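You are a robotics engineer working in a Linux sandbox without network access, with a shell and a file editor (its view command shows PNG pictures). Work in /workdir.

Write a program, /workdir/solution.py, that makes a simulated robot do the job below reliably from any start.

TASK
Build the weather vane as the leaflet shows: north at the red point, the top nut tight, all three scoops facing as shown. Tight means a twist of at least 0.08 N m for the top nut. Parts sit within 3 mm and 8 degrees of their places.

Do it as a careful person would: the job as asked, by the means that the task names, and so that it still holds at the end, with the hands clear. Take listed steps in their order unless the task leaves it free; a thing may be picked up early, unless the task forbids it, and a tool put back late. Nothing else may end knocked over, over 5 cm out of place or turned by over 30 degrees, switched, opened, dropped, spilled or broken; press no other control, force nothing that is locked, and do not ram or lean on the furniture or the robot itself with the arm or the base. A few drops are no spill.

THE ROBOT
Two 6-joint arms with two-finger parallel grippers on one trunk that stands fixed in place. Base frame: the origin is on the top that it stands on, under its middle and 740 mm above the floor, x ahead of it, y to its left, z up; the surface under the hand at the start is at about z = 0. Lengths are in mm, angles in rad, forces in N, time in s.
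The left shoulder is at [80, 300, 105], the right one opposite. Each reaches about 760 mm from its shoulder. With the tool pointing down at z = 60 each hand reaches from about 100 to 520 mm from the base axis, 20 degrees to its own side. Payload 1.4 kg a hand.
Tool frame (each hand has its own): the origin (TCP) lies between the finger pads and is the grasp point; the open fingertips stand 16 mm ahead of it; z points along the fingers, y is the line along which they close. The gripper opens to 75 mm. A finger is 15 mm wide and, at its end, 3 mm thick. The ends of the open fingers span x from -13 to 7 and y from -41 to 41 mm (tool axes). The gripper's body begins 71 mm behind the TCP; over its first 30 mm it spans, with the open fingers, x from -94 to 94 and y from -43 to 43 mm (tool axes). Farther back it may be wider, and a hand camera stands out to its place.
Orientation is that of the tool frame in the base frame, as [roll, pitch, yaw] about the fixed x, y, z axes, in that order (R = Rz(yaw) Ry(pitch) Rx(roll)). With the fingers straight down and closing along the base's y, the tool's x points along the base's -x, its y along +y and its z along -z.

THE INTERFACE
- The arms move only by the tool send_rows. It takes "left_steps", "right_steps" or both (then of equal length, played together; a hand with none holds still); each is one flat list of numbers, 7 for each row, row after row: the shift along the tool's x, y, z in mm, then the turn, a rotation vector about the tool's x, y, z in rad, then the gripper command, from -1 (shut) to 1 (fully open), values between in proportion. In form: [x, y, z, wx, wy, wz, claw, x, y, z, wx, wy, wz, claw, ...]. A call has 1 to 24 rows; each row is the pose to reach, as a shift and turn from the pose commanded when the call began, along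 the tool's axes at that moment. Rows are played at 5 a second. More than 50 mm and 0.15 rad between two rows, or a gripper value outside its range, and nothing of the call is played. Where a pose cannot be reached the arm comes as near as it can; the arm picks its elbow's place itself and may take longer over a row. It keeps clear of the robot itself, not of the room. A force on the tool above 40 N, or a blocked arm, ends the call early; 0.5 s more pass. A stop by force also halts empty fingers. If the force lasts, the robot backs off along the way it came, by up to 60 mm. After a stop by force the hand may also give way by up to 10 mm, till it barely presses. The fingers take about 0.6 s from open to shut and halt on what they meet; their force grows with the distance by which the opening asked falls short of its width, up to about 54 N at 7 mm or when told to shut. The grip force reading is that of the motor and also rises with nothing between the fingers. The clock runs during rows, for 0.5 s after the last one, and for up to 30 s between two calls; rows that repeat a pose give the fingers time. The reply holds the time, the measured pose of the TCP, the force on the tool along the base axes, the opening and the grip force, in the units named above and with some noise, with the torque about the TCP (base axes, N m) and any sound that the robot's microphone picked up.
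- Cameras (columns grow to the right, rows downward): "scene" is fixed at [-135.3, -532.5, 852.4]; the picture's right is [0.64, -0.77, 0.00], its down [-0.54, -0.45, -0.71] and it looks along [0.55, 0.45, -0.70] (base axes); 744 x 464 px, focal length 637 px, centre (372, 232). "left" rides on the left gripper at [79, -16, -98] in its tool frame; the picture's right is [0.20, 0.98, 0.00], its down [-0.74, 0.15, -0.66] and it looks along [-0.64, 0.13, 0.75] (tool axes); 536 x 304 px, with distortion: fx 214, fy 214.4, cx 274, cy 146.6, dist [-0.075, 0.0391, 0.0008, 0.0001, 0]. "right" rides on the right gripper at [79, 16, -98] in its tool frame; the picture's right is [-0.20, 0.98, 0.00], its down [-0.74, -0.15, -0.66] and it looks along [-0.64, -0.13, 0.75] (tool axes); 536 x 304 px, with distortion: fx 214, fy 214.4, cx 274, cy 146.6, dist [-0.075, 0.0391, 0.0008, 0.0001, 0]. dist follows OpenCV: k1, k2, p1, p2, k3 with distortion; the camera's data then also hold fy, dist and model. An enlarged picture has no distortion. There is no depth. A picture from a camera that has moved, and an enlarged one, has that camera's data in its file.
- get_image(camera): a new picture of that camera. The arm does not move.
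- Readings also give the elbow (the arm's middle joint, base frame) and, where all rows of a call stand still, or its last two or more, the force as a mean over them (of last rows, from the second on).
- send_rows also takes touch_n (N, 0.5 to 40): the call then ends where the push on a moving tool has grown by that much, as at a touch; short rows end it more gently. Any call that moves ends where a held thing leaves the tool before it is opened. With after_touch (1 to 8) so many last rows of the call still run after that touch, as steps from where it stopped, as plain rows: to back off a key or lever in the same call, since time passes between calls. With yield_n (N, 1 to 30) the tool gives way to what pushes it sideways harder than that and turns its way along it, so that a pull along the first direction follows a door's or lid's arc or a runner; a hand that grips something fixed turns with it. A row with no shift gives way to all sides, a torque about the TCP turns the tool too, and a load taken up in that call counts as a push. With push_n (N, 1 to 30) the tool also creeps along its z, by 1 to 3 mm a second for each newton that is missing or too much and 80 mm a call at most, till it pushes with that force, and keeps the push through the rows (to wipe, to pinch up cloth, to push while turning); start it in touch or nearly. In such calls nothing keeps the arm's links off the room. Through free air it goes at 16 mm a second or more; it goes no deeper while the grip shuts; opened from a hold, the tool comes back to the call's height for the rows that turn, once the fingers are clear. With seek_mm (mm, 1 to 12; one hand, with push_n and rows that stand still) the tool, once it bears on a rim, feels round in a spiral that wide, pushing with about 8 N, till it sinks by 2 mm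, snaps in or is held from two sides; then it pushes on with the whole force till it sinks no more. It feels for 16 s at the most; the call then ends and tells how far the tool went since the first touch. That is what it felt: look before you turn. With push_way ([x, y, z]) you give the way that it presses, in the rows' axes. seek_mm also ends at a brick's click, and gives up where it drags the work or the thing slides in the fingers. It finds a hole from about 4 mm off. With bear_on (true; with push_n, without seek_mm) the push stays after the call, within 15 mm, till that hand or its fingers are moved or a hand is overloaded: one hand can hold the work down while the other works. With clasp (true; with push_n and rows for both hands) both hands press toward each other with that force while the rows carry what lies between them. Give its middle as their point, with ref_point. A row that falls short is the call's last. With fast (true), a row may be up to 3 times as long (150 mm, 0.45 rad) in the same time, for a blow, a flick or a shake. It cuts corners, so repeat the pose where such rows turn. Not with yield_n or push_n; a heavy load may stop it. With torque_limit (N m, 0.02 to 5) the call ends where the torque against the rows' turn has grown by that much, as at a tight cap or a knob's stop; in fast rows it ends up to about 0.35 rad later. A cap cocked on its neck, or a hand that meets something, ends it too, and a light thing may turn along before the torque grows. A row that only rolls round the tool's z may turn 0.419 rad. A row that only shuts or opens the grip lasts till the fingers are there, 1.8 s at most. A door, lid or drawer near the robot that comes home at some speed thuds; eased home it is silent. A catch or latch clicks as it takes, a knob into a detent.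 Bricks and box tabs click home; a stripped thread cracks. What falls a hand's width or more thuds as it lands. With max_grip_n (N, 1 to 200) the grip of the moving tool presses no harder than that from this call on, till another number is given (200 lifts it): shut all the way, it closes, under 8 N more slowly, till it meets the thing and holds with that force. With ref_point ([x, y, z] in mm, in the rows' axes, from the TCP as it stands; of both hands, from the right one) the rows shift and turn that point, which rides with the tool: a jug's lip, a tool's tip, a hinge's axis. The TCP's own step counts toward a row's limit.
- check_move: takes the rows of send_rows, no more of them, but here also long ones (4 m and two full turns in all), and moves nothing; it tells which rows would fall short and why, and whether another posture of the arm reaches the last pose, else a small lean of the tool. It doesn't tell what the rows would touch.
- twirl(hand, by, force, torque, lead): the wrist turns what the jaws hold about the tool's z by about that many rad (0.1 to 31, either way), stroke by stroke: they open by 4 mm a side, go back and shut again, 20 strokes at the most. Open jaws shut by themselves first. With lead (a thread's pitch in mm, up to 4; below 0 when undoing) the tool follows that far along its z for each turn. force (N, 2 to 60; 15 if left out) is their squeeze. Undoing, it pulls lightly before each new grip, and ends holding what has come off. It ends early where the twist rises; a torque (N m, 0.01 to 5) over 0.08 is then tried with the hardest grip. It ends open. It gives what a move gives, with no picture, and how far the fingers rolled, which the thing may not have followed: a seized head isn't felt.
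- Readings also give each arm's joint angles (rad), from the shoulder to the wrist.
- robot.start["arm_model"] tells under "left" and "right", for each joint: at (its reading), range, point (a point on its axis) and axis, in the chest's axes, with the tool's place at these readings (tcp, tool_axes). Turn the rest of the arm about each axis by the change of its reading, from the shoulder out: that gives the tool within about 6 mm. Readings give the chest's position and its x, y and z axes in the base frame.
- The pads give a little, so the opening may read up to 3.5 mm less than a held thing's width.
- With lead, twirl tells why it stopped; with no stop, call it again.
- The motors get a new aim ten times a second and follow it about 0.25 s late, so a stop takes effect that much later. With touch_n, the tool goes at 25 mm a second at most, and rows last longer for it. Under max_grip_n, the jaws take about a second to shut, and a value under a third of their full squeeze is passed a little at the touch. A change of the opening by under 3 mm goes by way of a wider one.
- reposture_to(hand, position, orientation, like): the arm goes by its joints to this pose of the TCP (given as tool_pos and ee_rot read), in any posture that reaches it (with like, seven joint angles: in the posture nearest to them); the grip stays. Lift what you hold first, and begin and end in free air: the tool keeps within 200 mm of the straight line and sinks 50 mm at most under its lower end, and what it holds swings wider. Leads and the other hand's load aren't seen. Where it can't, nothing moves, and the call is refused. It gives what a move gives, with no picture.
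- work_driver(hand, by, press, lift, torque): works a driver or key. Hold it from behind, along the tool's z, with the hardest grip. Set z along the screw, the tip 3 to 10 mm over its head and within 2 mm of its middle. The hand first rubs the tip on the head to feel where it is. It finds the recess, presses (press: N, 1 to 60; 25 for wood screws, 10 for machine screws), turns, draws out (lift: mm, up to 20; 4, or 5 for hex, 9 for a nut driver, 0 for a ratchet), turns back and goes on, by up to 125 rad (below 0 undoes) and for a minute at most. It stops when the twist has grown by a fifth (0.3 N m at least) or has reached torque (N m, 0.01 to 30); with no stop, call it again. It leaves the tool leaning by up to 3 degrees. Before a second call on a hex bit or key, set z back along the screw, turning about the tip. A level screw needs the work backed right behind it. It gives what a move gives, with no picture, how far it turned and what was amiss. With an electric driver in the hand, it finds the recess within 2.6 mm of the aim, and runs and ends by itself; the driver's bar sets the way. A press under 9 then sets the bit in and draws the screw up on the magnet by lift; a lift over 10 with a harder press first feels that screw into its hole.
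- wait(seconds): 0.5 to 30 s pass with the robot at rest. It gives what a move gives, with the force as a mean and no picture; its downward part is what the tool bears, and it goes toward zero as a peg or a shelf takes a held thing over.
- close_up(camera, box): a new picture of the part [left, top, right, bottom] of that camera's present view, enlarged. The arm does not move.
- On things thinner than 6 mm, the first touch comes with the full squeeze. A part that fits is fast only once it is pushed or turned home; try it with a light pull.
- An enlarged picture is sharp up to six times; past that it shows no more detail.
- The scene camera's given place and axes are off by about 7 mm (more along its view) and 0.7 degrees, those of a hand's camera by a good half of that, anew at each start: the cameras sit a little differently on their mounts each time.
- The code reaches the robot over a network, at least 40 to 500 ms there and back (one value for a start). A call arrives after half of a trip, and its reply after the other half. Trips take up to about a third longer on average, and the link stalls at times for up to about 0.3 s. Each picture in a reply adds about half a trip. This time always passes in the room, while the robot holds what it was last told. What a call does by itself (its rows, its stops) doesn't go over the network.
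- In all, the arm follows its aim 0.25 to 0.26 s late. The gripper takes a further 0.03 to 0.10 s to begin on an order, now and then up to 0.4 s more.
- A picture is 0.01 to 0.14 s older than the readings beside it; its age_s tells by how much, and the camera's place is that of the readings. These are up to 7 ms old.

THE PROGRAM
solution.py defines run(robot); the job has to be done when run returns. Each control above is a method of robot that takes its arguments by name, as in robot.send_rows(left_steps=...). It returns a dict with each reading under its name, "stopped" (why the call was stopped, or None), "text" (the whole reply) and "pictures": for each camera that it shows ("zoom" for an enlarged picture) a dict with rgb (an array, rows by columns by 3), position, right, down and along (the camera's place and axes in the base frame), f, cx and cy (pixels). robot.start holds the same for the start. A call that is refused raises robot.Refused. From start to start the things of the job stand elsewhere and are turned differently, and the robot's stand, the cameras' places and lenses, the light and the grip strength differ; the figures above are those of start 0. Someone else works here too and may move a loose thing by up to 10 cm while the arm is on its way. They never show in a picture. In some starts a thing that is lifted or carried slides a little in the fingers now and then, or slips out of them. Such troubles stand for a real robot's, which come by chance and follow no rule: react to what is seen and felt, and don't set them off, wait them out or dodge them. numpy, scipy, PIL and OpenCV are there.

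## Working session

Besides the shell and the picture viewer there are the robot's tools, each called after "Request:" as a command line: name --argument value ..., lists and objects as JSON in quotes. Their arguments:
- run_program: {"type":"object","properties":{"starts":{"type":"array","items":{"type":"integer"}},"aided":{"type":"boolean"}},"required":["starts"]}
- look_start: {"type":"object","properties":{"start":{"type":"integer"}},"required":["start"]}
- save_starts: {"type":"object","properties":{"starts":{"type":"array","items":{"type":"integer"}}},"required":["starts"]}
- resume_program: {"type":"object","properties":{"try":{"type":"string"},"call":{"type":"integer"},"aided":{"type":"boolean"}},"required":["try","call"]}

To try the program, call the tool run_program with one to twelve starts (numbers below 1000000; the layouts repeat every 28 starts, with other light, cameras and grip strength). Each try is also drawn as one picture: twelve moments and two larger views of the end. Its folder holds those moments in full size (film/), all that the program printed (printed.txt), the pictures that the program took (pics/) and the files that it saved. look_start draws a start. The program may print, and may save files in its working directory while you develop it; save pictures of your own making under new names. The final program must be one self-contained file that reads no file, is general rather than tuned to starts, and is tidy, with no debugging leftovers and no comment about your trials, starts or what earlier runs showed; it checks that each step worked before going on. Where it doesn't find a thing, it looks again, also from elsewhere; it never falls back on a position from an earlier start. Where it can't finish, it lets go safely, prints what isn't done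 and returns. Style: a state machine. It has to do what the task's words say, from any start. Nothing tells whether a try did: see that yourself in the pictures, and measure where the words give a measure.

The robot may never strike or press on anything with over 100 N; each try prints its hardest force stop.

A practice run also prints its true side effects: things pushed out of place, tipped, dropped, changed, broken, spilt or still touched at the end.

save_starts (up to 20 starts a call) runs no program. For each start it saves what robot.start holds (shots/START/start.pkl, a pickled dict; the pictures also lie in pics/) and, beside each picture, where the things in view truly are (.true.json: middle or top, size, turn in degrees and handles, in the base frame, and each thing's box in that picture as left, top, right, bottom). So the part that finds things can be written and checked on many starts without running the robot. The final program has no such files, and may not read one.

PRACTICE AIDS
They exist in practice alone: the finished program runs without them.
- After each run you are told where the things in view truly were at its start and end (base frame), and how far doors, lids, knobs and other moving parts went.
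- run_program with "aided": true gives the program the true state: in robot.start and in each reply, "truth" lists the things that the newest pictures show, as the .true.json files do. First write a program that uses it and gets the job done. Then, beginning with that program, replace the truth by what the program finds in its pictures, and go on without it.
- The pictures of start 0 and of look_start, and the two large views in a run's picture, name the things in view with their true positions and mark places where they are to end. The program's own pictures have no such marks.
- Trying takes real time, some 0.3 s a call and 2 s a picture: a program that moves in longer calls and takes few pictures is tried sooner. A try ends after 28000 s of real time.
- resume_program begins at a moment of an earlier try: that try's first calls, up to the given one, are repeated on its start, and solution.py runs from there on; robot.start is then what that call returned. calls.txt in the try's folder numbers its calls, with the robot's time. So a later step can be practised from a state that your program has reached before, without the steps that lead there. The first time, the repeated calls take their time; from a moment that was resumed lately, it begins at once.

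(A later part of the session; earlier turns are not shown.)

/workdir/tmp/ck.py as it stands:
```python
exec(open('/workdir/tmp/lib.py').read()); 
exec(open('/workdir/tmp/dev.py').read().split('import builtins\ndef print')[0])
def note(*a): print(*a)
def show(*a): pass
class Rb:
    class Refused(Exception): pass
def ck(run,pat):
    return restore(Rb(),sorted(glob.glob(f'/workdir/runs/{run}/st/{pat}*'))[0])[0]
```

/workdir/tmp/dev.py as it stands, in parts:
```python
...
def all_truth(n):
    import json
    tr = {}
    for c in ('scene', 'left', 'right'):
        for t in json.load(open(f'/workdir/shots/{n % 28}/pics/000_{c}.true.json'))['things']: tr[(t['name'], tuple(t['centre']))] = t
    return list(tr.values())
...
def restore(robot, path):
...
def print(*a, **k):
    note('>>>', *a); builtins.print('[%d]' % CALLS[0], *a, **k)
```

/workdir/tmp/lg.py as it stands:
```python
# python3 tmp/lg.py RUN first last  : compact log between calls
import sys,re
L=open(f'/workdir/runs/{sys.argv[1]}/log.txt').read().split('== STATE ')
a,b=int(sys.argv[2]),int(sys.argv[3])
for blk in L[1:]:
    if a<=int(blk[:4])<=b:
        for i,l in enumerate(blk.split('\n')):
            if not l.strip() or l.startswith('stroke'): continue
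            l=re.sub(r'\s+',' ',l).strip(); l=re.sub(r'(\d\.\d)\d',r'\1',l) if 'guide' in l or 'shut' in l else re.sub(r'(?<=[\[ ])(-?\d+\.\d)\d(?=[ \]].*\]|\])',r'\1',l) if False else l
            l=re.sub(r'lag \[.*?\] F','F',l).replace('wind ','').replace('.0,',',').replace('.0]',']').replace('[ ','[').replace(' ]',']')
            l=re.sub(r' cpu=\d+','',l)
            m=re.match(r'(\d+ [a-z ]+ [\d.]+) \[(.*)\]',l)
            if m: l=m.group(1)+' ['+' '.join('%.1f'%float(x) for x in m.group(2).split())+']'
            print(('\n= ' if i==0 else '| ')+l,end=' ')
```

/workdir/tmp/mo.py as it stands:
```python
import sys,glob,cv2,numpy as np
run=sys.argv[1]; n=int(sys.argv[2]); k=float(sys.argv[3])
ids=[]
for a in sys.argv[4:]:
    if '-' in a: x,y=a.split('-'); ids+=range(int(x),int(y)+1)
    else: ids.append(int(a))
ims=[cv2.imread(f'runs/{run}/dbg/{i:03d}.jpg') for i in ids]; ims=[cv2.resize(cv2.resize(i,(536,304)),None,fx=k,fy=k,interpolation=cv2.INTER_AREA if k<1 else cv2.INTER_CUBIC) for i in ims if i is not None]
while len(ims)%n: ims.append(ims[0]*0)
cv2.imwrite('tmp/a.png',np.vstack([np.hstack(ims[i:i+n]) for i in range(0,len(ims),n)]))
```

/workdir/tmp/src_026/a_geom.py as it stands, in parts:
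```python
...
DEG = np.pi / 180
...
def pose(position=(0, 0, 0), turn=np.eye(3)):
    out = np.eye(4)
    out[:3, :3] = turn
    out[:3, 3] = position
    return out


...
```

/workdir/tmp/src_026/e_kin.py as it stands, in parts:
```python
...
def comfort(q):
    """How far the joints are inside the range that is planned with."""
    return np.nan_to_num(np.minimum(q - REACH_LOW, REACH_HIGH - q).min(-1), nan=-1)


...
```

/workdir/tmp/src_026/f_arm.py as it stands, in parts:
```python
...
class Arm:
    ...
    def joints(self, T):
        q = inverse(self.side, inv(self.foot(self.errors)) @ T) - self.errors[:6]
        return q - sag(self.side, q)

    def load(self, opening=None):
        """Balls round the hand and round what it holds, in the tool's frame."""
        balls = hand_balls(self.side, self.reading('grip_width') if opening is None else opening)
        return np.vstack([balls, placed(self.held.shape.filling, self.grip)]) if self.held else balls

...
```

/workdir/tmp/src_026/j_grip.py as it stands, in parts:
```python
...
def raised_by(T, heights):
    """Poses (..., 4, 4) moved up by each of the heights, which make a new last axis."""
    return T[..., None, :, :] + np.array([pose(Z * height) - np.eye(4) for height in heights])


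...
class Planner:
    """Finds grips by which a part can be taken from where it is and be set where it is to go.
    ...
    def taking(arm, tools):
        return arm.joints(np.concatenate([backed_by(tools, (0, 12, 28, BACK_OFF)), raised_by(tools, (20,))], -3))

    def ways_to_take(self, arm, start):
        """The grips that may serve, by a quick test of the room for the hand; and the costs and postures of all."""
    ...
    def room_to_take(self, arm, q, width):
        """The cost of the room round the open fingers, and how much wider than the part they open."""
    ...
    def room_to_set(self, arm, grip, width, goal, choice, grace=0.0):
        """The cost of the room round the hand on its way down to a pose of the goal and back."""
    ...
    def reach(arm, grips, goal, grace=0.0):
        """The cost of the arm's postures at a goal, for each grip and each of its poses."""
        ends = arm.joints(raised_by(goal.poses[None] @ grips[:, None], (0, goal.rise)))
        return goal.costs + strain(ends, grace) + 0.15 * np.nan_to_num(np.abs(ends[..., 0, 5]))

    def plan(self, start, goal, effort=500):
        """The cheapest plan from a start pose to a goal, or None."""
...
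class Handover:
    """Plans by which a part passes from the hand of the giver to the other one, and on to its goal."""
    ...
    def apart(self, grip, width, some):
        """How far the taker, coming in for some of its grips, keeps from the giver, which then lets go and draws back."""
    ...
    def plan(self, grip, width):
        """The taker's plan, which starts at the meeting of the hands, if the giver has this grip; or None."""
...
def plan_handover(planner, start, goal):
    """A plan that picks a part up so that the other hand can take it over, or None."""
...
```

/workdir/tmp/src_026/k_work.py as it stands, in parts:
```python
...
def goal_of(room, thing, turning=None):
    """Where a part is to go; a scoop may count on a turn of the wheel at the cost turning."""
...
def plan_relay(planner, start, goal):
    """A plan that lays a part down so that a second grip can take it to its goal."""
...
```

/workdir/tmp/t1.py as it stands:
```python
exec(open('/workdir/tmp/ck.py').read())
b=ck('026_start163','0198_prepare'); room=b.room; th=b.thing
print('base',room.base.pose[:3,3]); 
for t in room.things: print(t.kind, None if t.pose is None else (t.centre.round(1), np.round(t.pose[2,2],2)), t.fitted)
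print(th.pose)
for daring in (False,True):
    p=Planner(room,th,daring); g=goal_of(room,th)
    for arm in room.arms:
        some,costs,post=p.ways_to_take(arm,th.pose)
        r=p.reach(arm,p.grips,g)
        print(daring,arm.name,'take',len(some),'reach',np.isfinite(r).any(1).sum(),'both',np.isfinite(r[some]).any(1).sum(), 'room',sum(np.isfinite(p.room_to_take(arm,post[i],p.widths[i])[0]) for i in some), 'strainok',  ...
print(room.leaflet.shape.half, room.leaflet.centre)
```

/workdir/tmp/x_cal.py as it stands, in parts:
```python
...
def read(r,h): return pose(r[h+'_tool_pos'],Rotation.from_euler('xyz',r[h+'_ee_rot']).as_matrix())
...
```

```bash
cd /workdir && cat >> tmp/t1.py <<'EOF'
arm=room.arms[0]
for daring in (False,True):
    p=Planner(room,th,daring)
    some,costs,post=p.ways_to_take(arm,th.pose)
    for i in some:
        G=p.grips[i]; r=p.reach(arm,G[None],g)[0]
        print(daring,i,'w',p.widths[i],'z',G[:3,2].round(2),'pos',G[:3,3].round(1),'take %.1f'%costs[i],p.room_to_take(arm,post[i],p.widths[i]),'reach',r.round(1),'set',[round(p.room_to_set(arm,G,p.widths[i],g,k),1) for k in range(2)]) if daring else 0
    t=time.time(); print(p.plan(th.pose,g), plan_relay(p,th.pose,g), plan_handover(p,th.pose,g), time.time()-t)
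EOF
python3 tmp/t1.py | tail -36 | cut -c1-170
```

```text
[112.  277.5 140.5] [668.6  137.82 140.5 ]
None None None 4.821321964263916
True 28 w 5 z [-0.   -0.34 -0.94] pos [-0.  -0.8 39.7] take 1.8 (0.0, 24) reach [inf inf] set [inf, inf]
True 32 w 5 z [-0.   -0.17 -0.98] pos [-0.  -1.9 39.4] take 1.6 (0.0, 24) reach [inf inf] set [inf, inf]
True 440 w 34 z [-0.17  0.   -0.98] pos [ 3.8 -0.  37.4] take 1.3 (0.016980770359298507, 24) reach [inf inf] set [inf, inf]
True 441 w 34 z [-0.17  0.   -0.98] pos [ 3.  -0.  41.6] take 1.5 (0.0, 24) reach [inf inf] set [inf, inf]
True 442 w 34 z [-0.17  0.   -0.98] pos [ 2.6 -0.  43.7] take 1.9 (0.0, 24) reach [inf inf] set [inf, inf]
True 443 w 34 z [-0.17  0.   -0.98] pos [ 3.8 -0.  28.4] take 1.5 (1.3597762419021326, 24) reach [inf inf] set [inf, inf]
True 444 w 34 z [-0.17  0.   -0.98] pos [ 3.  -0.  32.6] take 1.7 (0.7494209093126551, 24) reach [inf inf] set [inf, inf]
True 445 w 34 z [-0.17  0.   -0.98] pos [ 2.6 -0.  34.7] take 2.0 (0.30100879828178406, 24) reach [inf inf] set [inf, inf]
True 446 w 34 z [-0.34  0.   -0.94] pos [ 4.9 -0.  36.7] take 1.3 (0.09794478603893644, 24) reach [inf 0.2] set [inf, inf]
True 447 w 34 z [-0.34  0.   -0.94] pos [ 4.8 -0.  41. ] take 1.5 (0.0, 24) reach [inf 0.3] set [inf, inf]
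True 448 w 34 z [-0.34  0.   -0.94] pos [ 4.8 -0.  43.1] take 1.8 (0.0, 24) reach [inf 0.4] set [inf, inf]
True 449 w 34 z [-0.34  0.   -0.94] pos [ 4.9 -0.  27.7] take 1.5 (1.3673614569981092, 24) reach [inf 0.1] set [inf, inf]
True 450 w 34 z [-0.34  0.   -0.94] pos [ 4.8 -0.  32. ] take 1.7 (0.9962736252065623, 24) reach [inf 0.2] set [inf, inf]
True 451 w 34 z [-0.34  0.   -0.94] pos [ 4.8 -0.  34.1] take 2.0 (0.4891924231759923, 24) reach [inf 0.2] set [inf, inf]
True 452 w 34 z [-0.5   0.   -0.87] pos [ 5.8 -0.  35.7] take 1.4 (0.201925311339062, 24) reach [inf 0.1] set [inf, inf]
True 453 w 34 z [-0.5   0.   -0.87] pos [ 6.5 -0.  40. ] take 1.6 (0.0, 24) reach [inf 0.1] set [inf, inf]
True 454 w 34 z [-0.5   0.   -0.87] pos [ 6.8 -0.  42.1] take 1.9 (0.0, 24) reach [inf 0.1] set [inf, inf]
True 455 w 34 z [-0.5   0.   -0.87] pos [ 5.8 -0.  26.7] take 1.6 (1.4583693705429004, 24) reach [inf 0.1] set [inf, inf]
True 456 w 34 z [-0.5   0.   -0.87] pos [ 6.5 -0.  31. ] take 1.8 (1.2713368778144536, 24) reach [inf 0.1] set [inf, inf]
True 457 w 34 z [-0.5   0.   -0.87] pos [ 6.8 -0.  33.1] take 2.1 (0.7084028462459228, 24) reach [inf 0.1] set [inf, inf]
True 458 w 34 z [-0.64  0.   -0.77] pos [ 6.5 -0.  34.7] take 1.4 (0.28198880137476257, 24) reach [inf 0.1] set [inf, inf]
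True 459 w 34 z [-0.64  0.   -0.77] pos [ 7.9 -0.  38.7] take 1.6 (0.0, 24) reach [inf 0.1] set [inf, inf]
True 460 w 34 z [-0.64  0.   -0.77] pos [ 8.6 -0.  40.7] take 1.9 (0.0, 24) reach [inf 0.1] set [inf, inf]
True 461 w 34 z [-0.64  0.   -0.77] pos [ 6.5 -0.  25.7] take 1.6 (1.370837829866373, 24) reach [inf 0.1] set [inf, inf]
True 462 w 34 z [-0.64  0.   -0.77] pos [ 7.9 -0.  29.7] take 1.8 (1.1742699929033127, 24) reach [inf 0.1] set [inf, inf]
True 463 w 34 z [-0.64  0.   -0.77] pos [ 8.6 -0.  31.7] take 2.1 (0.9499737800522035, 24) reach [inf 0.1] set [inf, inf]
True 464 w 34 z [-0.77  0.   -0.64] pos [ 7.  -0.  33.5] take 1.5 (0.310331300827702, 24) reach [inf 0.1] set [inf, inf]
True 465 w 34 z [-0.77  0.   -0.64] pos [ 9.1 -0.  37.2] take 1.7 (0.0, 24) reach [inf 0.1] set [inf, inf]
True 466 w 34 z [-0.77  0.   -0.64] pos [10.2 -0.  39.1] take 2.0 (0.0, 24) reach [inf 0.1] set [inf, inf]
True 467 w 34 z [-0.77  0.   -0.64] pos [ 7.  -0.  24.5] take 1.7 (1.4125917101704313, 24) reach [inf 0.1] set [inf, inf]
True 468 w 34 z [-0.77  0.   -0.64] pos [ 9.1 -0.  28.2] take 1.9 (1.3588471409765377, 24) reach [inf 0.1] set [inf, inf]
True 469 w 34 z [-0.77  0.   -0.64] pos [10.2 -0.  30.1] take 2.2 (1.013474314965738, 24) reach [inf 0.1] set [inf, inf]
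True 472 w 34 z [-0.87  0.   -0.5 ] pos [11.4 -0.  37.2] take 2.0 (1.4176417686095708, 24) reach [inf 0.1] set [inf, inf]
None None None 4.902755498886108
```

```bash
cd /workdir && sed -n 1,135p src/e_kin.py | grep -v "^$" | head -120; grep -n "STEADY" -A12 src/i_find.py | head -40
```

```text
# ---------------------------------------------------------------- the arms' build
UPPER_ARM, FOREARM, WRIST, HAND = 264.0, np.array([245.0, 0, 60]), 74.0, np.array([44.0, 0, 166.3])
DOWN = np.diag([-1.0, 1, -1])
# Joints as used here: heading, shoulder, elbow, wrist pitch, wrist yaw, roll.
LOWEST = np.array([-2.58, -1.535, 0.035, -1.535, -1.535, -2.059])
HIGHEST = np.array([2.58, 2.059, 3.054, 1.535, 1.535, 2.059])
REACH_LOW, REACH_HIGH = np.r_[-2.0, -0.75, LOWEST[2:] + 0.06], np.r_[2.0, HIGHEST[1:] - 0.06]
def about(axis, angles):
    """Rotation matrices about the x, y or z axis (0, 1 or 2), one for each angle."""
    out = np.zeros(np.shape(angles) + (3, 3))
    i, k = (axis + 1) % 3, (axis + 2) % 3
    out[..., axis, axis] = 1
    out[..., i, i] = out[..., k, k] = np.cos(angles)
    out[..., k, i] = np.sin(angles)
    out[..., i, k] = -out[..., k, i]
    return out
def chain(side, q):
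    """Shoulder, elbow, wrist, the wrist's rotation and the tool's pose for joint angles q (..., 6)."""
    q = np.moveaxis(np.asarray(q, float), -1, 0)
    R = about(2, q[0])
    shoulder = np.array([60, 300 * side, 105]) + 20 * R[..., 0]
    R = R @ about(1, q[1])
    elbow = shoulder + UPPER_ARM * R[..., 2]
    R = R @ about(1, q[2] - np.pi / 2)
    wrist = elbow + R @ FOREARM
    cuff = R @ about(1, q[3] - np.pi / 2)
    R = cuff @ about(0, q[4]) @ about(2, q[5]) @ DOWN
    tool = np.zeros(R.shape[:-2] + (4, 4))
    tool[..., :3, :3], tool[..., :3, 3], tool[..., 3, 3] = R, wrist - WRIST * cuff[..., 2] + R @ HAND, 1
    return shoulder, elbow, wrist, cuff, tool
def forward(side, q):
    return chain(side, q)[4]
def inverse(side, T):
    """Joint angles for tool poses T (..., 4, 4); nan where the arm is too short."""
    R = T[..., :3, :3]
    reach = T[..., :3, 3] - R @ HAND - [60, 300 * side, 105]
    heading = np.arctan2(reach[..., 1], reach[..., 0])
    R = about(2, -heading) @ R @ DOWN
    pitch = np.arctan2(R[..., 0, 2], R[..., 2, 2])
    yaw = -np.arcsin(np.clip(R[..., 1, 2], -1, 1))
    roll = np.arctan2(R[..., 1, 0], R[..., 1, 1])
    out = np.hypot(reach[..., 0], reach[..., 1]) - 20 + WRIST * np.sin(pitch)
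    up = reach[..., 2] + WRIST * np.cos(pitch)
    span = np.hypot(out, up)
    cosine = (UPPER_ARM ** 2 + span ** 2 - FOREARM @ FOREARM) / (2 * UPPER_ARM * span)
    shoulder = np.arctan2(out, up) - np.arccos(np.where(np.abs(cosine) < 1, cosine, np.nan))
    fore = np.arctan2(FOREARM[2], FOREARM[0]) - np.arctan2(up - UPPER_ARM * np.cos(shoulder),
                                                           out - UPPER_ARM * np.sin(shoulder))
    return np.stack([heading, shoulder, fore - shoulder + np.pi / 2, pitch - fore + np.pi / 2, yaw, roll], -1)
def slack(q):
    """How far the joints are from their ends, at the least."""
    return np.nan_to_num(np.minimum(q - LOWEST, HIGHEST - q).min(-1), nan=-1)
def comfort(q):
    """How far the joints are inside the range that is planned with."""
    return np.nan_to_num(np.minimum(q - REACH_LOW, REACH_HIGH - q).min(-1), nan=-1)
def leaning(position, heading, lean):
    """A tool pose whose fingers point down, leant forward along heading, and close across it."""
    return pose(position, rot(Z * heading) @ rot(-Y * lean) @ DOWN)
def sag(side, q):
    """How far the weight of the links bends each joint beyond its reading."""
    shoulder, elbow, wrist, cuff, tool = chain(side, q)
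    axes, position = tool[..., :3, :3], tool[..., :3, 3]
    knuckle = position - axes @ HAND
    weights = [(1.3, (shoulder + elbow) / 2), (1.0, (elbow + wrist) / 2), (0.45, wrist + cuff @ [30, 0, -59]),
               (0.4, knuckle), (0.7, position + axes @ [-35, 0, -90])]
    joints = [(shoulder, cuff[..., 1], 0.06), (elbow, cuff[..., 1], 0.17), (wrist, cuff[..., 1], 0.13),
              (knuckle, cuff[..., 0], 0.75), (knuckle, -axes[..., 2], 0.1)]
    bends = [np.zeros(np.shape(q)[:-1])]
    for i, (point, axis, give) in enumerate(joints):
        moment = sum(mass * (centre - point) for mass, centre in weights[i:])
        bends.append(give * DEG * 0.00981 * (moment[..., 0] * axis[..., 1] - moment[..., 1] * axis[..., 0]))
    return np.stack(bends, -1)
def finger_shape(opening):
    """The two fingers as the hand's camera sees them."""
    tip = np.array([[7, 0, 16], [7, 1.25, 16], [-4.5, 0, 16], [-4.5, 2.25, 16], [-18.2, 0, 3],
                    [8.8, 0, -25], [6.8, 8.5, -25], [-33.2, 0, -25], [-33.2, 8, -25]])
    root = np.array([[6.3, 0.1, 3], [-17.7, 0.1, 2.5], [16.8, 1.5, -56], [7.3, 24, -56], [-63.2, 1.5, -56],
                     [-63.2, 22.5, -56]])
    return Shape([((part + [0, opening / 2, 0]) * [1, way, 1], 'dark') for part in (tip, root) for way in (1, -1)],
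                 crease=np.pi)
def finger_balls():
    """Balls (x, y, z, radius) that fill one finger whose pad lies in the plane y = 0."""
    balls = []
    for z in (14.5, 12, 9, 5.5, 1.5, -3, -8, -14, -21, -29, -38, -48, -58):
        back = np.interp(z, [-58, -40, -20, 3, 16], [-90, -50, -31, -17, -5])
        radius = np.interp(z, [-58, -20, 0, 16], [13.5, 6, 2.8, 1.6])
        count = int(np.ceil((8 - back - 2 * radius) / (1.4 * radius + 1))) + 1
        balls += [(x, radius, z, radius) for x in np.linspace(back + radius, 8 - radius, count)]
    return np.array(balls)
FINGER_BALLS = finger_balls()
BODY_BALLS = np.array([(x, y, -80, 12) for x in np.linspace(-84, -4, 6) for y in np.linspace(-33, 33, 5)]
                      + [(-44, 0, z, 32) for z in (-105, -130, -155, -180)] + [(-82, 0, -100, 18)]
                      + [(x, 0, -112 + x / 7, 10) for x in (-5, 10, 25, 40, 55)])
def finger_pair(opening):
    finger = FINGER_BALLS + [0, opening / 2, 0, 0]
    return np.vstack([finger, finger * [1, -1, 1, 1]])
def hand_balls(side, opening):
    return np.vstack([finger_pair(opening), BODY_BALLS, [(83, -16 * side, -104, 19)]])
def placed(balls, T):
    return np.c_[apply(T, balls[:, :3]), balls[:, 3]]
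def carried(balls, poses):
    """The centres (n, balls, 3) of balls that are carried to each of n poses."""
    return balls[:, :3] @ poses[:, :3, :3].transpose(0, 2, 1) + poses[:, None, :3, 3]
21:STEADY = {'scoop': [(-75, 0, 360, 30, 0)], 'sleeve': [(0, 0, 360, 45, 0), (180, 0, 360, 45, 0), (90, 0, 360, 30, 1.5)],
22-          'nut': [(0, 0, 360, 30, 0), (180, 0, 360, 45, 1.5), (90, 0, 360, 45, 2.5)],
23-          'arrow': [(0, 0, 360, 20, 0), (180, 0, 360, 30, 1.5)], 'wheel': [(0, 0, 360, 20, 0)],
24-          **dict.fromkeys(SIGNS, [(90, 0, 360, 30, 0), (-90, 0, 360, 30, 0)])}
25-
26-
27-@functools.cache
28-def turns_of(rest):
29-    pitch, roll, period, step, _ = rest
30-    return [rot(Z * yaw * DEG) @ rot(Y * pitch * DEG) @ rot(X * roll * DEG) for yaw in np.arange(0, period, step)]
31-
32-
33-def laid(shape, turn, place):
```

```bash
cd /workdir && cat > tmp/t1.py <<'EOF'
exec(open('/workdir/tmp/ck.py').read())
b=ck('026_start163','0198_prepare'); room=b.room; th=b.thing
arm=room.arms[0]; p=Planner(room,th,True); g=goal_of(room,th)
print(arm.errors[:6]/DEG, arm.errors[6:9])
post=p.taking(arm,th.pose@p.grips)
ends=arm.joints(raised_by(g.poses[None] @ p.grips[:, None], (0, g.rise)))
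for i in np.nonzero(p.widths==5)[0]:
    G=p.grips[i]; c=comfort(post[i]); e=comfort(ends[i]).min(1)
    if c[0]>-0.15 and abs(G[2,3]-39)<1.5: print(i,'z',G[:3,2].round(2),'y',G[:3,1].round(1),'take',c.round(2),post[i][0].round(2),'goal',e.round(2))
EOF
python3 tmp/t1.py | cut -c1-200
```

```text
[ 0.13 -0.09 -1.   -4.62 -2.89  2.03] [-9.52  1.03  0.84]
12 z [-0.   -0.87 -0.5 ] y [-1.  0.  0.] take [-0.07 -0.13 -0.22 -0.33 -0.12] [-0.31  1.01  1.14  1.54  1.02 -1.05] goal [-1.  -0.1]
13 z [-0.   -0.87 -0.5 ] y [-1.  0.  0.] take [-0.09 -0.16 -0.24 -0.36 -0.15] [-0.33  1.02  1.12  1.57  1.01 -1.03] goal [-1.   -0.08]
16 z [-0.   -0.77 -0.64] y [-1.  0.  0.] take [ 0.06 -0.   -0.08 -0.18 -0.  ] [-0.29  0.9   1.22  1.42  0.87 -1.19] goal [-1.   -0.04]
20 z [-0.   -0.64 -0.77] y [-1.  0.  0.] take [ 0.13  0.08  0.01 -0.08  0.06] [-0.25  0.81  1.27  1.34  0.72 -1.29] goal [-1.   -0.02]
24 z [-0.   -0.5  -0.87] y [-1.  0.  0.] take [ 0.17  0.12  0.06 -0.03  0.1 ] [-0.21  0.74  1.29  1.3   0.56 -1.38] goal [-1.   -0.03]
28 z [-0.   -0.34 -0.94] y [-1.  0.  0.] take [0.19 0.15 0.08 0.   0.12] [-0.15  0.68  1.31  1.28  0.39 -1.45] goal [-1.   -0.05]
32 z [-0.   -0.17 -0.98] y [-1.  0.  0.] take [0.2  0.15 0.09 0.01 0.12] [-0.09  0.65  1.31  1.28  0.22 -1.52] goal [-1.   -0.09]
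36 z [ 0.  0. -1.] y [-1.  0.  0.] take [ 0.18  0.14  0.07 -0.01  0.1 ] [-0.02  0.63  1.29  1.29  0.04 -1.59] goal [-1.   -0.27]
40 z [ 0.    0.17 -0.98] y [-1.  0.  0.] take [ 0.15  0.1   0.04 -0.04  0.07] [ 0.05  0.64  1.27  1.33 -0.13 -1.67] goal [-1. -1.]
44 z [ 0.    0.34 -0.94] y [-1.  0.  0.] take [ 0.1   0.05 -0.02 -0.11  0.02] [ 0.12  0.66  1.23  1.38 -0.3  -1.75] goal [-0.05 -1.  ]
96 z [ 0.    0.64 -0.77] y [ 1. -0.  0.] take [-0.1  -0.15 -0.24 -0.36 -0.16] [ 0.38  0.96  1.01  1.57 -0.59  1.04] goal [-0.02 -1.  ]
100 z [ 0.    0.5  -0.87] y [ 1. -0.  0.] take [ 0.   -0.05 -0.12 -0.23 -0.07] [ 0.34  0.86  1.09  1.47 -0.45  1.13] goal [-0.03 -1.  ]
104 z [ 0.    0.34 -0.94] y [ 1. -0.  0.] take [ 0.08  0.03 -0.04 -0.13  0.  ] [ 0.29  0.77  1.16  1.4  -0.29  1.21] goal [-0.05 -1.  ]
108 z [ 0.    0.17 -0.98] y [ 1. -0.  0.] take [ 0.13  0.08  0.02 -0.07  0.05] [ 0.23  0.71  1.21  1.35 -0.13  1.29] goal [-0.09 -1.  ]
112 z [ 0.  0. -1.] y [ 1. -0.  0.] take [ 0.16  0.12  0.05 -0.03  0.09] [0.17 0.66 1.25 1.31 0.04 1.36] goal [-0.27 -1.  ]
116 z [-0.   -0.17 -0.98] y [ 1. -0.  0.] take [ 0.18  0.14  0.07 -0.01  0.1 ] [0.1  0.64 1.27 1.29 0.22 1.43] goal [-1. -1.]
120 z [-0.   -0.34 -0.94] y [ 1. -0.  0.] take [ 0.18  0.14  0.07 -0.01  0.11] [0.03 0.63 1.29 1.29 0.39 1.5 ] goal [-1.   -0.05]
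133 z [-0.   -0.77 -0.64] y [ 1. -0.  0.] take [ 0.02 -0.04 -0.12 -0.23 -0.05] [-0.18  0.74  1.22  1.45  0.9   1.79] goal [-1.   0.6]
137 z [-0.   -0.87 -0.5 ] y [ 1. -0.  0.] take [-0.12 -0.19 -0.28 -0.4  -0.19] [-0.23  0.83  1.16  1.59  1.05  1.95] goal [-1.    0.48]
138 z [-0.   -0.87 -0.5 ] y [ 1. -0.  0.] take [-0.11 -0.18 -0.27 -0.39 -0.18] [-0.22  0.82  1.16  1.58  1.06  1.94] goal [-1.    0.48]
```

```bash
cd /workdir && cat > tmp/t1.py <<'EOF'
exec(open('/workdir/tmp/ck.py').read())
b=ck('026_start163','0198_prepare'); room=b.room; th=b.thing
arm=room.arms[0]; p=Planner(room,th,False); g=goal_of(room,th)
some,costs,post=p.ways_to_take(arm,th.pose)
H=Handover(p,arm,g); c=H.totals.min(1); ok=np.nonzero(np.isfinite(c))[0]; print(len(ok))
for i in some:
    gaps=H.apart(p.grips[i],p.widths[i],ok); o=np.argsort(-gaps)[:2]
    print(i,p.widths[i],p.grips[i][:3,2].round(2),p.grips[i][:3,3].round(0),'|',[(round(gaps[k],1),int(p.widths[ok[k]]),p.grips[ok[k]][:3,2].round(1).tolist(),p.grips[ok[k]][:3,3].round(0).tolist()) for k in o])
EOF
python3 tmp/t1.py | cut -c1-220 | sed 's/np.float64//g'; grep -h "^plan east" runs/02[56]_*/log.txt | sort | uniq -c
```

```text
316
28 5 [-0.   -0.34 -0.94] [-0. -1. 40.] | [((1.8), 34, [1.0, -0.0, -0.2], [-15.0, 0.0, 25.0]), ((1.8), 34, [-1.0, 0.0, -0.2], [15.0, 0.0, 25.0])]
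32 5 [-0.   -0.17 -0.98] [-0. -2. 39.] | [((3.1), 34, [-1.0, 0.0, -0.2], [15.0, 0.0, 25.0]), ((3.1), 34, [1.0, -0.0, -0.2], [-15.0, 0.0, 25.0])]
440 34 [-0.17  0.   -0.98] [ 4. -0. 37.] | [((-4.4), 34, [1.0, -0.0, -0.2], [-15.0, 0.0, 25.0]), ((-4.6), 34, [1.0, -0.0, -0.2], [-17.0, 0.0, 34.0])]
441 34 [-0.17  0.   -0.98] [ 3. -0. 42.] | [((-3.9), 34, [1.0, -0.0, -0.2], [-15.0, 0.0, 25.0]), ((-3.9), 34, [1.0, -0.0, -0.2], [-13.0, 0.0, 25.0])]
442 34 [-0.17  0.   -0.98] [ 3. -0. 44.] | [((-3.8), 34, [1.0, -0.0, -0.2], [-17.0, 0.0, 25.0]), ((-3.8), 34, [1.0, -0.0, -0.2], [-15.0, 0.0, 25.0])]
444 34 [-0.17  0.   -0.98] [ 3. -0. 33.] | [((-4.9), 34, [1.0, -0.0, -0.2], [-6.0, 0.0, 26.0]), ((-4.9), 34, [1.0, -0.0, -0.2], [-11.0, 0.0, 25.0])]
445 34 [-0.17  0.   -0.98] [ 3. -0. 35.] | [((-4.2), 34, [1.0, -0.0, -0.2], [-17.0, 0.0, 25.0]), ((-4.3), 34, [1.0, -0.0, -0.2], [-15.0, 0.0, 25.0])]
446 34 [-0.34  0.   -0.94] [ 5. -0. 37.] | [((-4.4), 34, [1.0, -0.0, -0.2], [-17.0, 0.0, 25.0]), ((-4.4), 34, [1.0, -0.0, -0.2], [-15.0, 0.0, 25.0])]
447 34 [-0.34  0.   -0.94] [ 5. -0. 41.] | [((-3.8), 34, [0.9, -0.0, -0.3], [-16.0, 0.0, 28.0]), ((-4.1), 34, [1.0, -0.0, -0.2], [-13.0, 0.0, 25.0])]
448 34 [-0.34  0.   -0.94] [ 5. -0. 43.] | [((-3.4), 34, [1.0, -0.0, -0.2], [-17.0, 0.0, 25.0]), ((-4.0), 34, [0.9, -0.0, -0.3], [-15.0, 0.0, 27.0])]
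451 34 [-0.34  0.   -0.94] [ 5. -0. 34.] | [((-4.2), 34, [0.9, -0.0, -0.3], [-16.0, 0.0, 28.0]), ((-4.3), 34, [0.9, -0.0, -0.3], [-15.0, 0.0, 27.0])]
452 34 [-0.5   0.   -0.87] [ 6. -0. 36.] | [((-4.5), 34, [1.0, -0.0, -0.2], [-17.0, 0.0, 25.0]), ((-4.5), 34, [0.9, -0.0, -0.3], [-16.0, 0.0, 37.0])]
453 34 [-0.5   0.   -0.87] [ 6. -0. 40.] | [((-3.9), 34, [1.0, -0.0, -0.2], [-17.0, 0.0, 25.0]), ((-4.1), 34, [1.0, -0.0, -0.2], [-17.0, 0.0, 34.0])]
454 34 [-0.5   0.   -0.87] [ 7. -0. 42.] | [((-3.3), 34, [1.0, -0.0, -0.2], [-17.0, 0.0, 25.0]), ((-3.4), 34, [1.0, 0.0, -0.2], [-17.0, 0.0, 25.0])]
457 34 [-0.5   0.   -0.87] [ 7. -0. 33.] | [((-4.1), 34, [1.0, 0.0, -0.2], [-15.0, 0.0, 25.0]), ((-4.3), 34, [1.0, 0.0, -0.2], [-17.0, 0.0, 34.0])]
458 34 [-0.64  0.   -0.77] [ 7. -0. 35.] | [((-4.0), 34, [1.0, 0.0, -0.2], [-15.0, 0.0, 25.0]), ((-4.0), 34, [1.0, -0.0, -0.2], [-15.0, 0.0, 25.0])]
459 34 [-0.64  0.   -0.77] [ 8. -0. 39.] | [((-4.1), 34, [0.9, -0.0, -0.3], [-16.0, 0.0, 37.0]), ((-4.1), 34, [1.0, 0.0, -0.2], [-17.0, 0.0, 34.0])]
460 34 [-0.64  0.   -0.77] [ 9. -0. 41.] | [((-3.4), 34, [1.0, 0.0, -0.2], [-17.0, 0.0, 25.0]), ((-3.6), 34, [1.0, -0.0, -0.2], [-17.0, 0.0, 25.0])]
463 34 [-0.64  0.   -0.77] [ 9. -0. 32.] | [((-4.1), 34, [0.9, 0.0, -0.3], [-15.0, 0.0, 36.0]), ((-4.1), 34, [1.0, 0.0, -0.2], [-15.0, 0.0, 25.0])]
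464 34 [-0.77  0.   -0.64] [ 7. -0. 33.] | [((-4.0), 34, [0.9, 0.0, -0.3], [-16.0, 0.0, 28.0]), ((-4.1), 34, [1.0, -0.0, -0.2], [-13.0, 0.0, 25.0])]
465 34 [-0.77  0.   -0.64] [ 9. -0. 37.] | [((-4.1), 34, [0.9, 0.0, -0.3], [-16.0, 0.0, 37.0]), ((-4.1), 34, [1.0, -0.0, -0.2], [-15.0, 0.0, 25.0])]
466 34 [-0.77  0.   -0.64] [10. -0. 39.] | [((-2.9), 34, [1.0, 0.0, -0.2], [-17.0, 0.0, 25.0]), ((-3.8), 34, [1.0, 0.0, -0.2], [-15.0, 0.0, 34.0])]
469 34 [-0.77  0.   -0.64] [10. -0. 30.] | [((-3.8), 34, [1.0, 0.0, -0.2], [-15.0, 0.0, 25.0]), ((-4.0), 34, [1.0, -0.0, -0.2], [-17.0, 0.0, 25.0])]
      6 plan east left cost 0.2 lean 10 turn 0.0 plan
      4 plan east left cost 0.3 lean 20 turn 0.0 plan
      3 plan east left cost 0.4 lean 20 turn 0.0 plan
      4 plan east left cost 0.5 lean 20 turn 0.0 plan
      2 plan east left cost 0.5 lean 30 turn 0.0 plan
      4 plan east left cost 0.6 lean 20 turn 0.0 plan
      1 plan east left cost 1.5 lean 30 turn 0.0 plan
```

```bash
cd /workdir && cat > tmp/t1.py <<'EOF'
exec(open('/workdir/tmp/ck.py').read())
b=ck('026_start163','0198_prepare'); room=b.room; th=b.thing
arm=room.arms[0]; p=Planner(room,th,False); g=goal_of(room,th)
H=Handover(p,arm,g); c=H.totals.min(1); ok=np.nonzero(np.isfinite(c))[0]; print(len(ok))
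for i in (28,32):
    gaps=H.apart(p.grips[i],p.widths[i],ok)
    for k in np.nonzero(gaps>-1)[0]:
        j=ok[k]
        print(i,round(gaps[k],1),int(p.widths[j]),p.grips[j][:3,2].round(2),p.grips[j][:3,3].round(0),'rank',int((c<c[j]).sum()),H.totals[j].round(1),[round(p.room_to_set(H.taker,p.grips[j],p.widths[j],g,n),1) for n in (0,1)])
EOF
python3 tmp/t1.py | cut -c1-220 | sed 's/np.float64//g' | head -40
```

```text
316
28 0.3 34 [-0.98  0.   -0.17] [ 6.  0. 26.] rank 262 [2.8 inf] [inf, inf]
28 1.2 34 [-0.98  0.   -0.17] [11.  0. 25.] rank 274 [ 3. inf] [inf, inf]
28 1.6 34 [-0.98  0.   -0.17] [13.  0. 25.] rank 294 [3.3 inf] [inf, inf]
28 1.8 34 [-0.98  0.   -0.17] [15.  0. 25.] rank 308 [3.7 inf] [inf, inf]
28 1.6 34 [-0.98  0.   -0.17] [17.  0. 25.] rank 314 [ 4. inf] [inf, inf]
28 -0.9 34 [-0.94  0.   -0.34] [10.  0. 27.] rank 216 [2.3 inf] [inf, inf]
28 -0.2 34 [-0.94  0.   -0.34] [12.  0. 27.] rank 250 [2.6 inf] [inf, inf]
28 -0.2 34 [-0.94  0.   -0.34] [15.  0. 27.] rank 286 [3.3 inf] [inf, inf]
28 -0.2 34 [-0.94  0.   -0.34] [16.  0. 28.] rank 304 [3.6 inf] [inf, inf]
28 0.3 34 [ 0.98 -0.   -0.17] [-6.  0. 26.] rank 263 [inf 2.8] [inf, inf]
28 1.2 34 [ 0.98 -0.   -0.17] [-11.   0.  25.] rank 275 [inf  3.] [inf, inf]
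28 1.6 34 [ 0.98 -0.   -0.17] [-13.   0.  25.] rank 294 [inf 3.3] [inf, inf]
28 1.8 34 [ 0.98 -0.   -0.17] [-15.   0.  25.] rank 308 [inf 3.7] [inf, inf]
28 1.6 34 [ 0.98 -0.   -0.17] [-17.   0.  25.] rank 314 [inf  4.] [inf, inf]
28 -0.9 34 [ 0.94 -0.   -0.34] [-10.   0.  27.] rank 216 [inf 2.3] [inf, inf]
28 -0.2 34 [ 0.94 -0.   -0.34] [-12.   0.  27.] rank 250 [inf 2.6] [inf, inf]
28 -0.2 34 [ 0.94 -0.   -0.34] [-15.   0.  27.] rank 286 [inf 3.3] [inf, inf]
28 -0.2 34 [ 0.94 -0.   -0.34] [-16.   0.  28.] rank 304 [inf 3.6] [inf, inf]
32 2.1 34 [-0.98  0.   -0.17] [ 6.  0. 26.] rank 262 [2.8 inf] [inf, inf]
32 2.8 34 [-0.98  0.   -0.17] [11.  0. 25.] rank 274 [ 3. inf] [inf, inf]
32 3.0 34 [-0.98  0.   -0.17] [13.  0. 25.] rank 294 [3.3 inf] [inf, inf]
32 3.1 34 [-0.98  0.   -0.17] [15.  0. 25.] rank 308 [3.7 inf] [inf, inf]
32 3.1 34 [-0.98  0.   -0.17] [17.  0. 25.] rank 314 [ 4. inf] [inf, inf]
32 0.9 34 [-0.94  0.   -0.34] [ 6.  0. 27.] rank 180 [2.1 inf] [inf, inf]
32 1.6 34 [-0.94  0.   -0.34] [10.  0. 27.] rank 216 [2.3 inf] [inf, inf]
32 2.0 34 [-0.94  0.   -0.34] [12.  0. 27.] rank 250 [2.6 inf] [inf, inf]
32 1.9 34 [-0.94  0.   -0.34] [15.  0. 27.] rank 286 [3.3 inf] [inf, inf]
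32 2.1 34 [-0.94  0.   -0.34] [16.  0. 28.] rank 304 [3.6 inf] [inf, inf]
32 2.1 34 [ 0.98 -0.   -0.17] [-6.  0. 26.] rank 263 [inf 2.8] [inf, inf]
32 2.8 34 [ 0.98 -0.   -0.17] [-11.   0.  25.] rank 275 [inf  3.] [inf, inf]
32 3.0 34 [ 0.98 -0.   -0.17] [-13.   0.  25.] rank 294 [inf 3.3] [inf, inf]
32 3.1 34 [ 0.98 -0.   -0.17] [-15.   0.  25.] rank 308 [inf 3.7] [inf, inf]
32 3.1 34 [ 0.98 -0.   -0.17] [-17.   0.  25.] rank 314 [inf  4.] [inf, inf]
32 0.9 34 [ 0.94 -0.   -0.34] [-6.  0. 27.] rank 181 [inf 2.1] [inf, inf]
32 1.6 34 [ 0.94 -0.   -0.34] [-10.   0.  27.] rank 216 [inf 2.3] [inf, inf]
32 2.0 34 [ 0.94 -0.   -0.34] [-12.   0.  27.] rank 250 [inf 2.6] [inf, inf]
32 1.9 34 [ 0.94 -0.   -0.34] [-15.   0.  27.] rank 286 [inf 3.3] [inf, inf]
32 2.1 34 [ 0.94 -0.   -0.34] [-16.   0.  28.] rank 304 [inf 3.6] [inf, inf]
32 -0.3 34 [ 0.87 -0.   -0.5 ] [-9.  0. 28.] rank 205 [inf 2.3] [inf, inf]
```

```bash
cd /workdir && cat > tmp/t1.py <<'EOF'
exec(open('/workdir/tmp/ck.py').read())
import os
E=[]
for d in sorted(glob.glob('runs/02[56]_start*')):
    if os.path.isdir(d):
        f=sorted(glob.glob(d+'/st/*_survey*'))
        b=restore(Rb(),f[0])[0]
        E+= [a.errors for a in b.room.arms]
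E=np.array(E); print((E[:,:6]/DEG).std(0),(E[:,:6]/DEG).min(0),(E[:,:6]/DEG).max(0)); print(np.sort(E[:,3]/DEG).round(1)); print(E[:,6:9].mean(0),E[:,6:9].std(0))
st=pickle.load(open('shots/0/start.pkl','rb')); print([j['range'] for j in st['arm_model']['left']['joints']] if 'joints' in st['arm_model']['left'] else st['arm_model']['left'])
from collections import Counter
print(Counter(tuple([t for t in all_truth(n) if 'base' in t['name']][0]['centre'][:2]) for n in range(28)))
EOF
python3 tmp/t1.py | cut -c1-600
```

```text
[0.21 0.27 0.33 2.09 1.16 2.24] [-0.63 -0.6  -1.27 -4.62 -2.89 -4.72] [0.48 0.9  0.22 4.28 2.71 5.19]
[-4.6 -4.2 -4.2 -4.  -2.8 -2.8 -2.8 -2.5 -2.4 -1.9 -1.5 -1.3 -1.3 -1.2 -1.1 -0.8 -0.8 -0.8 -0.8 -0.7 -0.2 -0.1  0.   0.1  0.1  0.2  0.2  0.4  0.4  0.4  0.5  0.5  0.7
  0.8  0.9  1.   1.5  1.5  1.8  1.8  2.   2.1  2.2  2.6  2.9  3.7  3.7  4.3]
[-0.   -0.   -0.67] [5.83 1.62 1.49]
{'at': [0.00785, 0.4386, 0.0, 1.32296, 1.39417, 1.56643, 0.00785], 'range': [[-2.58309, 3.01942], [-1.53589, 2.05949], [0.0, 0.0], [0.03491, 3.05433], [-1.53589, 1.53589], [0.03491, 3.10669], [-2.05949, 2.05949]], 'point': [[60.0, 300.0, -40.9], [80.0, 299.8, 0.0], [80.0, 299.8, 0.0], [192.1, 298.9, 239.0], [444.1, 296.9, 251.5], [482.5, 296.7, 176.9], [442.5, 296.8, 142.2]], 'axis': [[0.0, 0.0, -1.0], [0.0079, 1.0, 0.0], [0.0, 0.0, 0.0], [0.0079, 1.0, 0.0], [0.0079, 1.0, 0.0], [0.9999, -0.0079, -0.0142], [0.0143, 0.0043, 0.9999]], 'slides': [False, False, False, False, False, False, False], '
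Counter({(320.0, 50.0): 9, (320.0, 0.0): 5, (320.0, -50.0): 5, (270.0, 0.0): 4, (320.0, 150.0): 2, (270.0, 150.0): 2, (320.0, 100.0): 1})
```

```bash
cd /workdir && python3 tmp/lg.py 026_start140 60 160 | grep "_fit_" | sed 's/| [0-9]* held south [^|]*\(| [0-9]* held\)/\1/g; s/w 4.5 [0-9.]* //g' | cut -c1-1300
```

```text
= 0073_fit_south t=154 | truth 75 south sign [256, 2, 76] -90.0 3 | 026 anchor 0.86 [-0.5 0.2 1.0 -0.0 0.0 0.0] | 027 anchor 0.82 [-0.1 -1.2 0.6 0.1 0.0 -0.1] | 029 held south 0.52 [0.6 -1.5 -1.8 -2.3 -0.0 0.3] | truth 78 south sign [256, 4, 68] -90.0 1 | 030 anchor 0.85 [-0.5 0.2 1.0 -0.0 0.0 0.0] | 031 anchor 0.81 [-0.2 -1.5 0.8 0.1 0.0 -0.1] | 033 held south 0.46 [-0.3 1.0 -0.5 0.2 0.4 -0.1] | [80 t168] guide [15.6 0.] h=17.2 F [-0.6 1.9 -0.5] w 4.3 32.8 [1.5 2.7 17.2 4.7 -6.6 -0.2] | [81 t173] guide [6.6 -3.] h=11.4 F [0.3 -1.2 6.9] w 4.3 32.9 [-2.9 -1.9 11.4 -0.2 0.0 -0.1] | >>> Setback: the south does not go in. 
= 0085_fit_south t=180 | truth 87 south sign [254, 3, 73] -90.0 2 | 035 anchor 0.80 [-0.4 0.1 0.2 -0.1 0.0 0.0] | 036 anchor 0.81 [1.2 -0.2 0.8 0.0 0.1 0.0] | 038 held south 0.51 [-1.2 -0.1 -1.2 -0.4 0.0 -0.6] | truth 90 south sign [256, 3, 71] -90.0 2 | 039 anchor 0.82 [-0.5 0.2 0.2 -0.1 0.0 0.0] | 040 anchor 0.81 [1.0 -0.6 0.6 0.1 0.1 0.0] | 042 held south 0.51 [0.1 -1.9 -8.8 -2.8 0.5 -0.3] | [92 t192] guide [15.6 0.] h=16.6 F [-3.0 2.9 -2] w 4.3 32.6 [-2.1 2.8 16.6 4.7 6.7 -0.1] | [93 t198] guide [6.6 -3.] h=3.0 F [2.0 -1.5 1.7] w 4.3 32.5 [4. -1.4 3.0 0.2 -0.2 -0.2] | [94 t200] guide [0 -3] h=2.5 F [1.7 -1.5 5.7] w 4.3 33.5 [3.8 -1.5 2.5 -0.5 -0.7 -0.1] | [95 t206] guide [0 -3] h=2.3 F [-1.3 0.7 3] w 4.3 32.6 [0.6 1.2 2.3 0.1 -0.1 0.1] | >>> Setback: the south does not go in. 
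= 0102_fit_south t=221 | truth 105 south sign [255, 7, 75] -90.0 1 | 044 anchor 0.86 [-0.5 0.3 0.7 -0.1 -0.0 0.0] | 045 anchor 0.82 [1.0 -0.3 0.7 0.1 0.1 0.0] | 047 held south 0.43 [-1.2 1.7 1.5 -1.5 -0.2 -0.0] | 048 anchor 0.86 [-0.5 0.2 0.6 -0.1 -0.0 0.0] | 049 anchor 0.82 [0.0 -1.4 0.7 0.1 0.0 -0.1] | 051 held south 0.40 [0.5 2.8 -0.7 -1.5 0.1 0.6] | [110 t237] guide [15.6 0.] h=14.4 F [2.3 -1.9 0.6] w 4.3 33.0 [0.4 -0.9 14.3 -4.6 -6.5 -0] | [111 t238] guide [15.6 0.] h=14.5 F [-0.3 1.4 -1] w 4.3 33.3 [0.4 -1.1 14.4 -4.6 -6.6 0] | [112 t240] guide [15.6 0.] h=15.9 F [-1.4 1.8 -1.9] w 4.3 33.0 [1.4 -2. 15.8 -4.7 -6.7 0] | [113 t245] guide [6.6 -3.] h=11.3 F [-2.3 2.2 3.6] w 4.3 33.0 [-2.4 4.2 11.3 0.8 0.3 0.1] | >>> Setback: the south does not go in. 
= 0118_fit_south t=254 | 053 anchor 0.78 [-0.2 -0.7 0.9 -0.0 0.2 -0.1] | 054 anchor 0.82 [1.0 -0.6 0.7 0.1 0.1 -0.0] | 056 held south 0.38 [-1.1 0.9 -0.7 -0.7 -0.1 0.2] | 057 anchor 0.78 [-0.3 -0.7 1.0 -0.0 0.2 -0.1] | 058 anchor 0.84 [1.0 -0.7 0.8 0.1 0.0 -0.0] | 060 held south 0.34 [-0.1 0.1 -0.1 0.3 0.2 0.2] | [125 t264] guide [15.6 0.] h=15.4 F [1.8 -2.0 0.6] w 4.3 32.6 [1.2 -1.7 15.4 -4.6 -6.4 0.1] | [126 t270] guide [6.6 -3.] h=11.6 F [-2.7 2.8 4.7] w 4.3 33.2 [-2.5 4.7 11.5 0.2 0.0 0.2] | >>> Setback: the south does not go in. 
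= 0132_fit_south t=280 | truth 134 south sign [256, -1, 79] -91.0 4 | 062 anchor 0.83 [-0.7 0.2 0.3 -0.0 -0.0 0.0] | 063 anchor 0.84 [0.5 -0.8 0.8 0.1 0.0 -0.0] | 065 held south 0.50 [-0.4 0.1 -1.9 0.6 0.1 -0.7] | 066 anchor 0.82 [-0.7 0.1 0.2 -0.0 -0.0 0.1] | 067 anchor 0.83 [1.2 -0.3 0.6 0.1 0.1 0.0] | 069 held south 0.48 [-0.7 -1.9 -2.0 0.5 0.1 -0.8] | [139 t290] guide [15.6 0.] h=14.9 F [0.2 -1.1 0.2] w 4.3 32.6 [-2.4 -2. 14.8 -4.7 6.9 0] | [140 t296] guide [6.6 -3.] h=8.9 F [1.5 -0.1 5.9] w 4.3 32.7 [2.5 4.9 8.9 0.7 -0.1 0.3] | >>> Setback: the south does not go in. 
= 0144_fit_south t=304 | 071 anchor 0.80 [0.5 -0.6 0.5 -0.0 -0.0 -0.0] | 072 anchor 0.82 [0.7 -0.5 0.4 0.1 0.1 0.0] | 074 held south 0.44 [-0.9 1.3 1.7 -3.1 -0.1 -0.2] | 075 anchor 0.79 [0.5 -0.6 0.5 -0.0 0.0 -0.0] | 076 anchor 0.81 [-0.2 -1.4 0.7 0.1 0.0 -0.1] | 078 held south 0.42 [0.7 2.0 -1.4 -2.8 0.1 0.9] | [151 t315] guide [15.6 0.] h=14.5 F [-1.5 1.9 -1.1] w 4.3 33.4 [-2.2 2.1 14.5 4.8 6.8 0.1] | [152 t320] guide [6.6 -3.] h=1.4 F [2.2 -2.3 1.1] w 4.3 32.5 [1.4 -1.4 1.4 -0.2 0.2 -0.3] | [153 t322] guide [0 -3] h=-0.6 F [2.3 -2.1 3.4] w 4.3 32.8 [1.0 -1.5 -0.5 -0.3 -0.2 -0.1] | [154 t324] guide [0. -4.5] h=-0.7 F [1. -0.6 3.8] w 4.3 32.7 [0.8 -1.4 -0.6 -0.3 -0.1 -0] | [155 t326] guide [0. -0.] h=-0.1 F [-0.5 0.8 -1.5] w 4.3 33.1 [1.1 -1.6 -0.1 -0.4 -0.1 -0] | in socket [1.18 -1.68] 
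```

```bash
cd /workdir && python3 tmp/mo.py 026_start140 2 1.35 32 33 41 42 50 51
```

```text
(no output)
```

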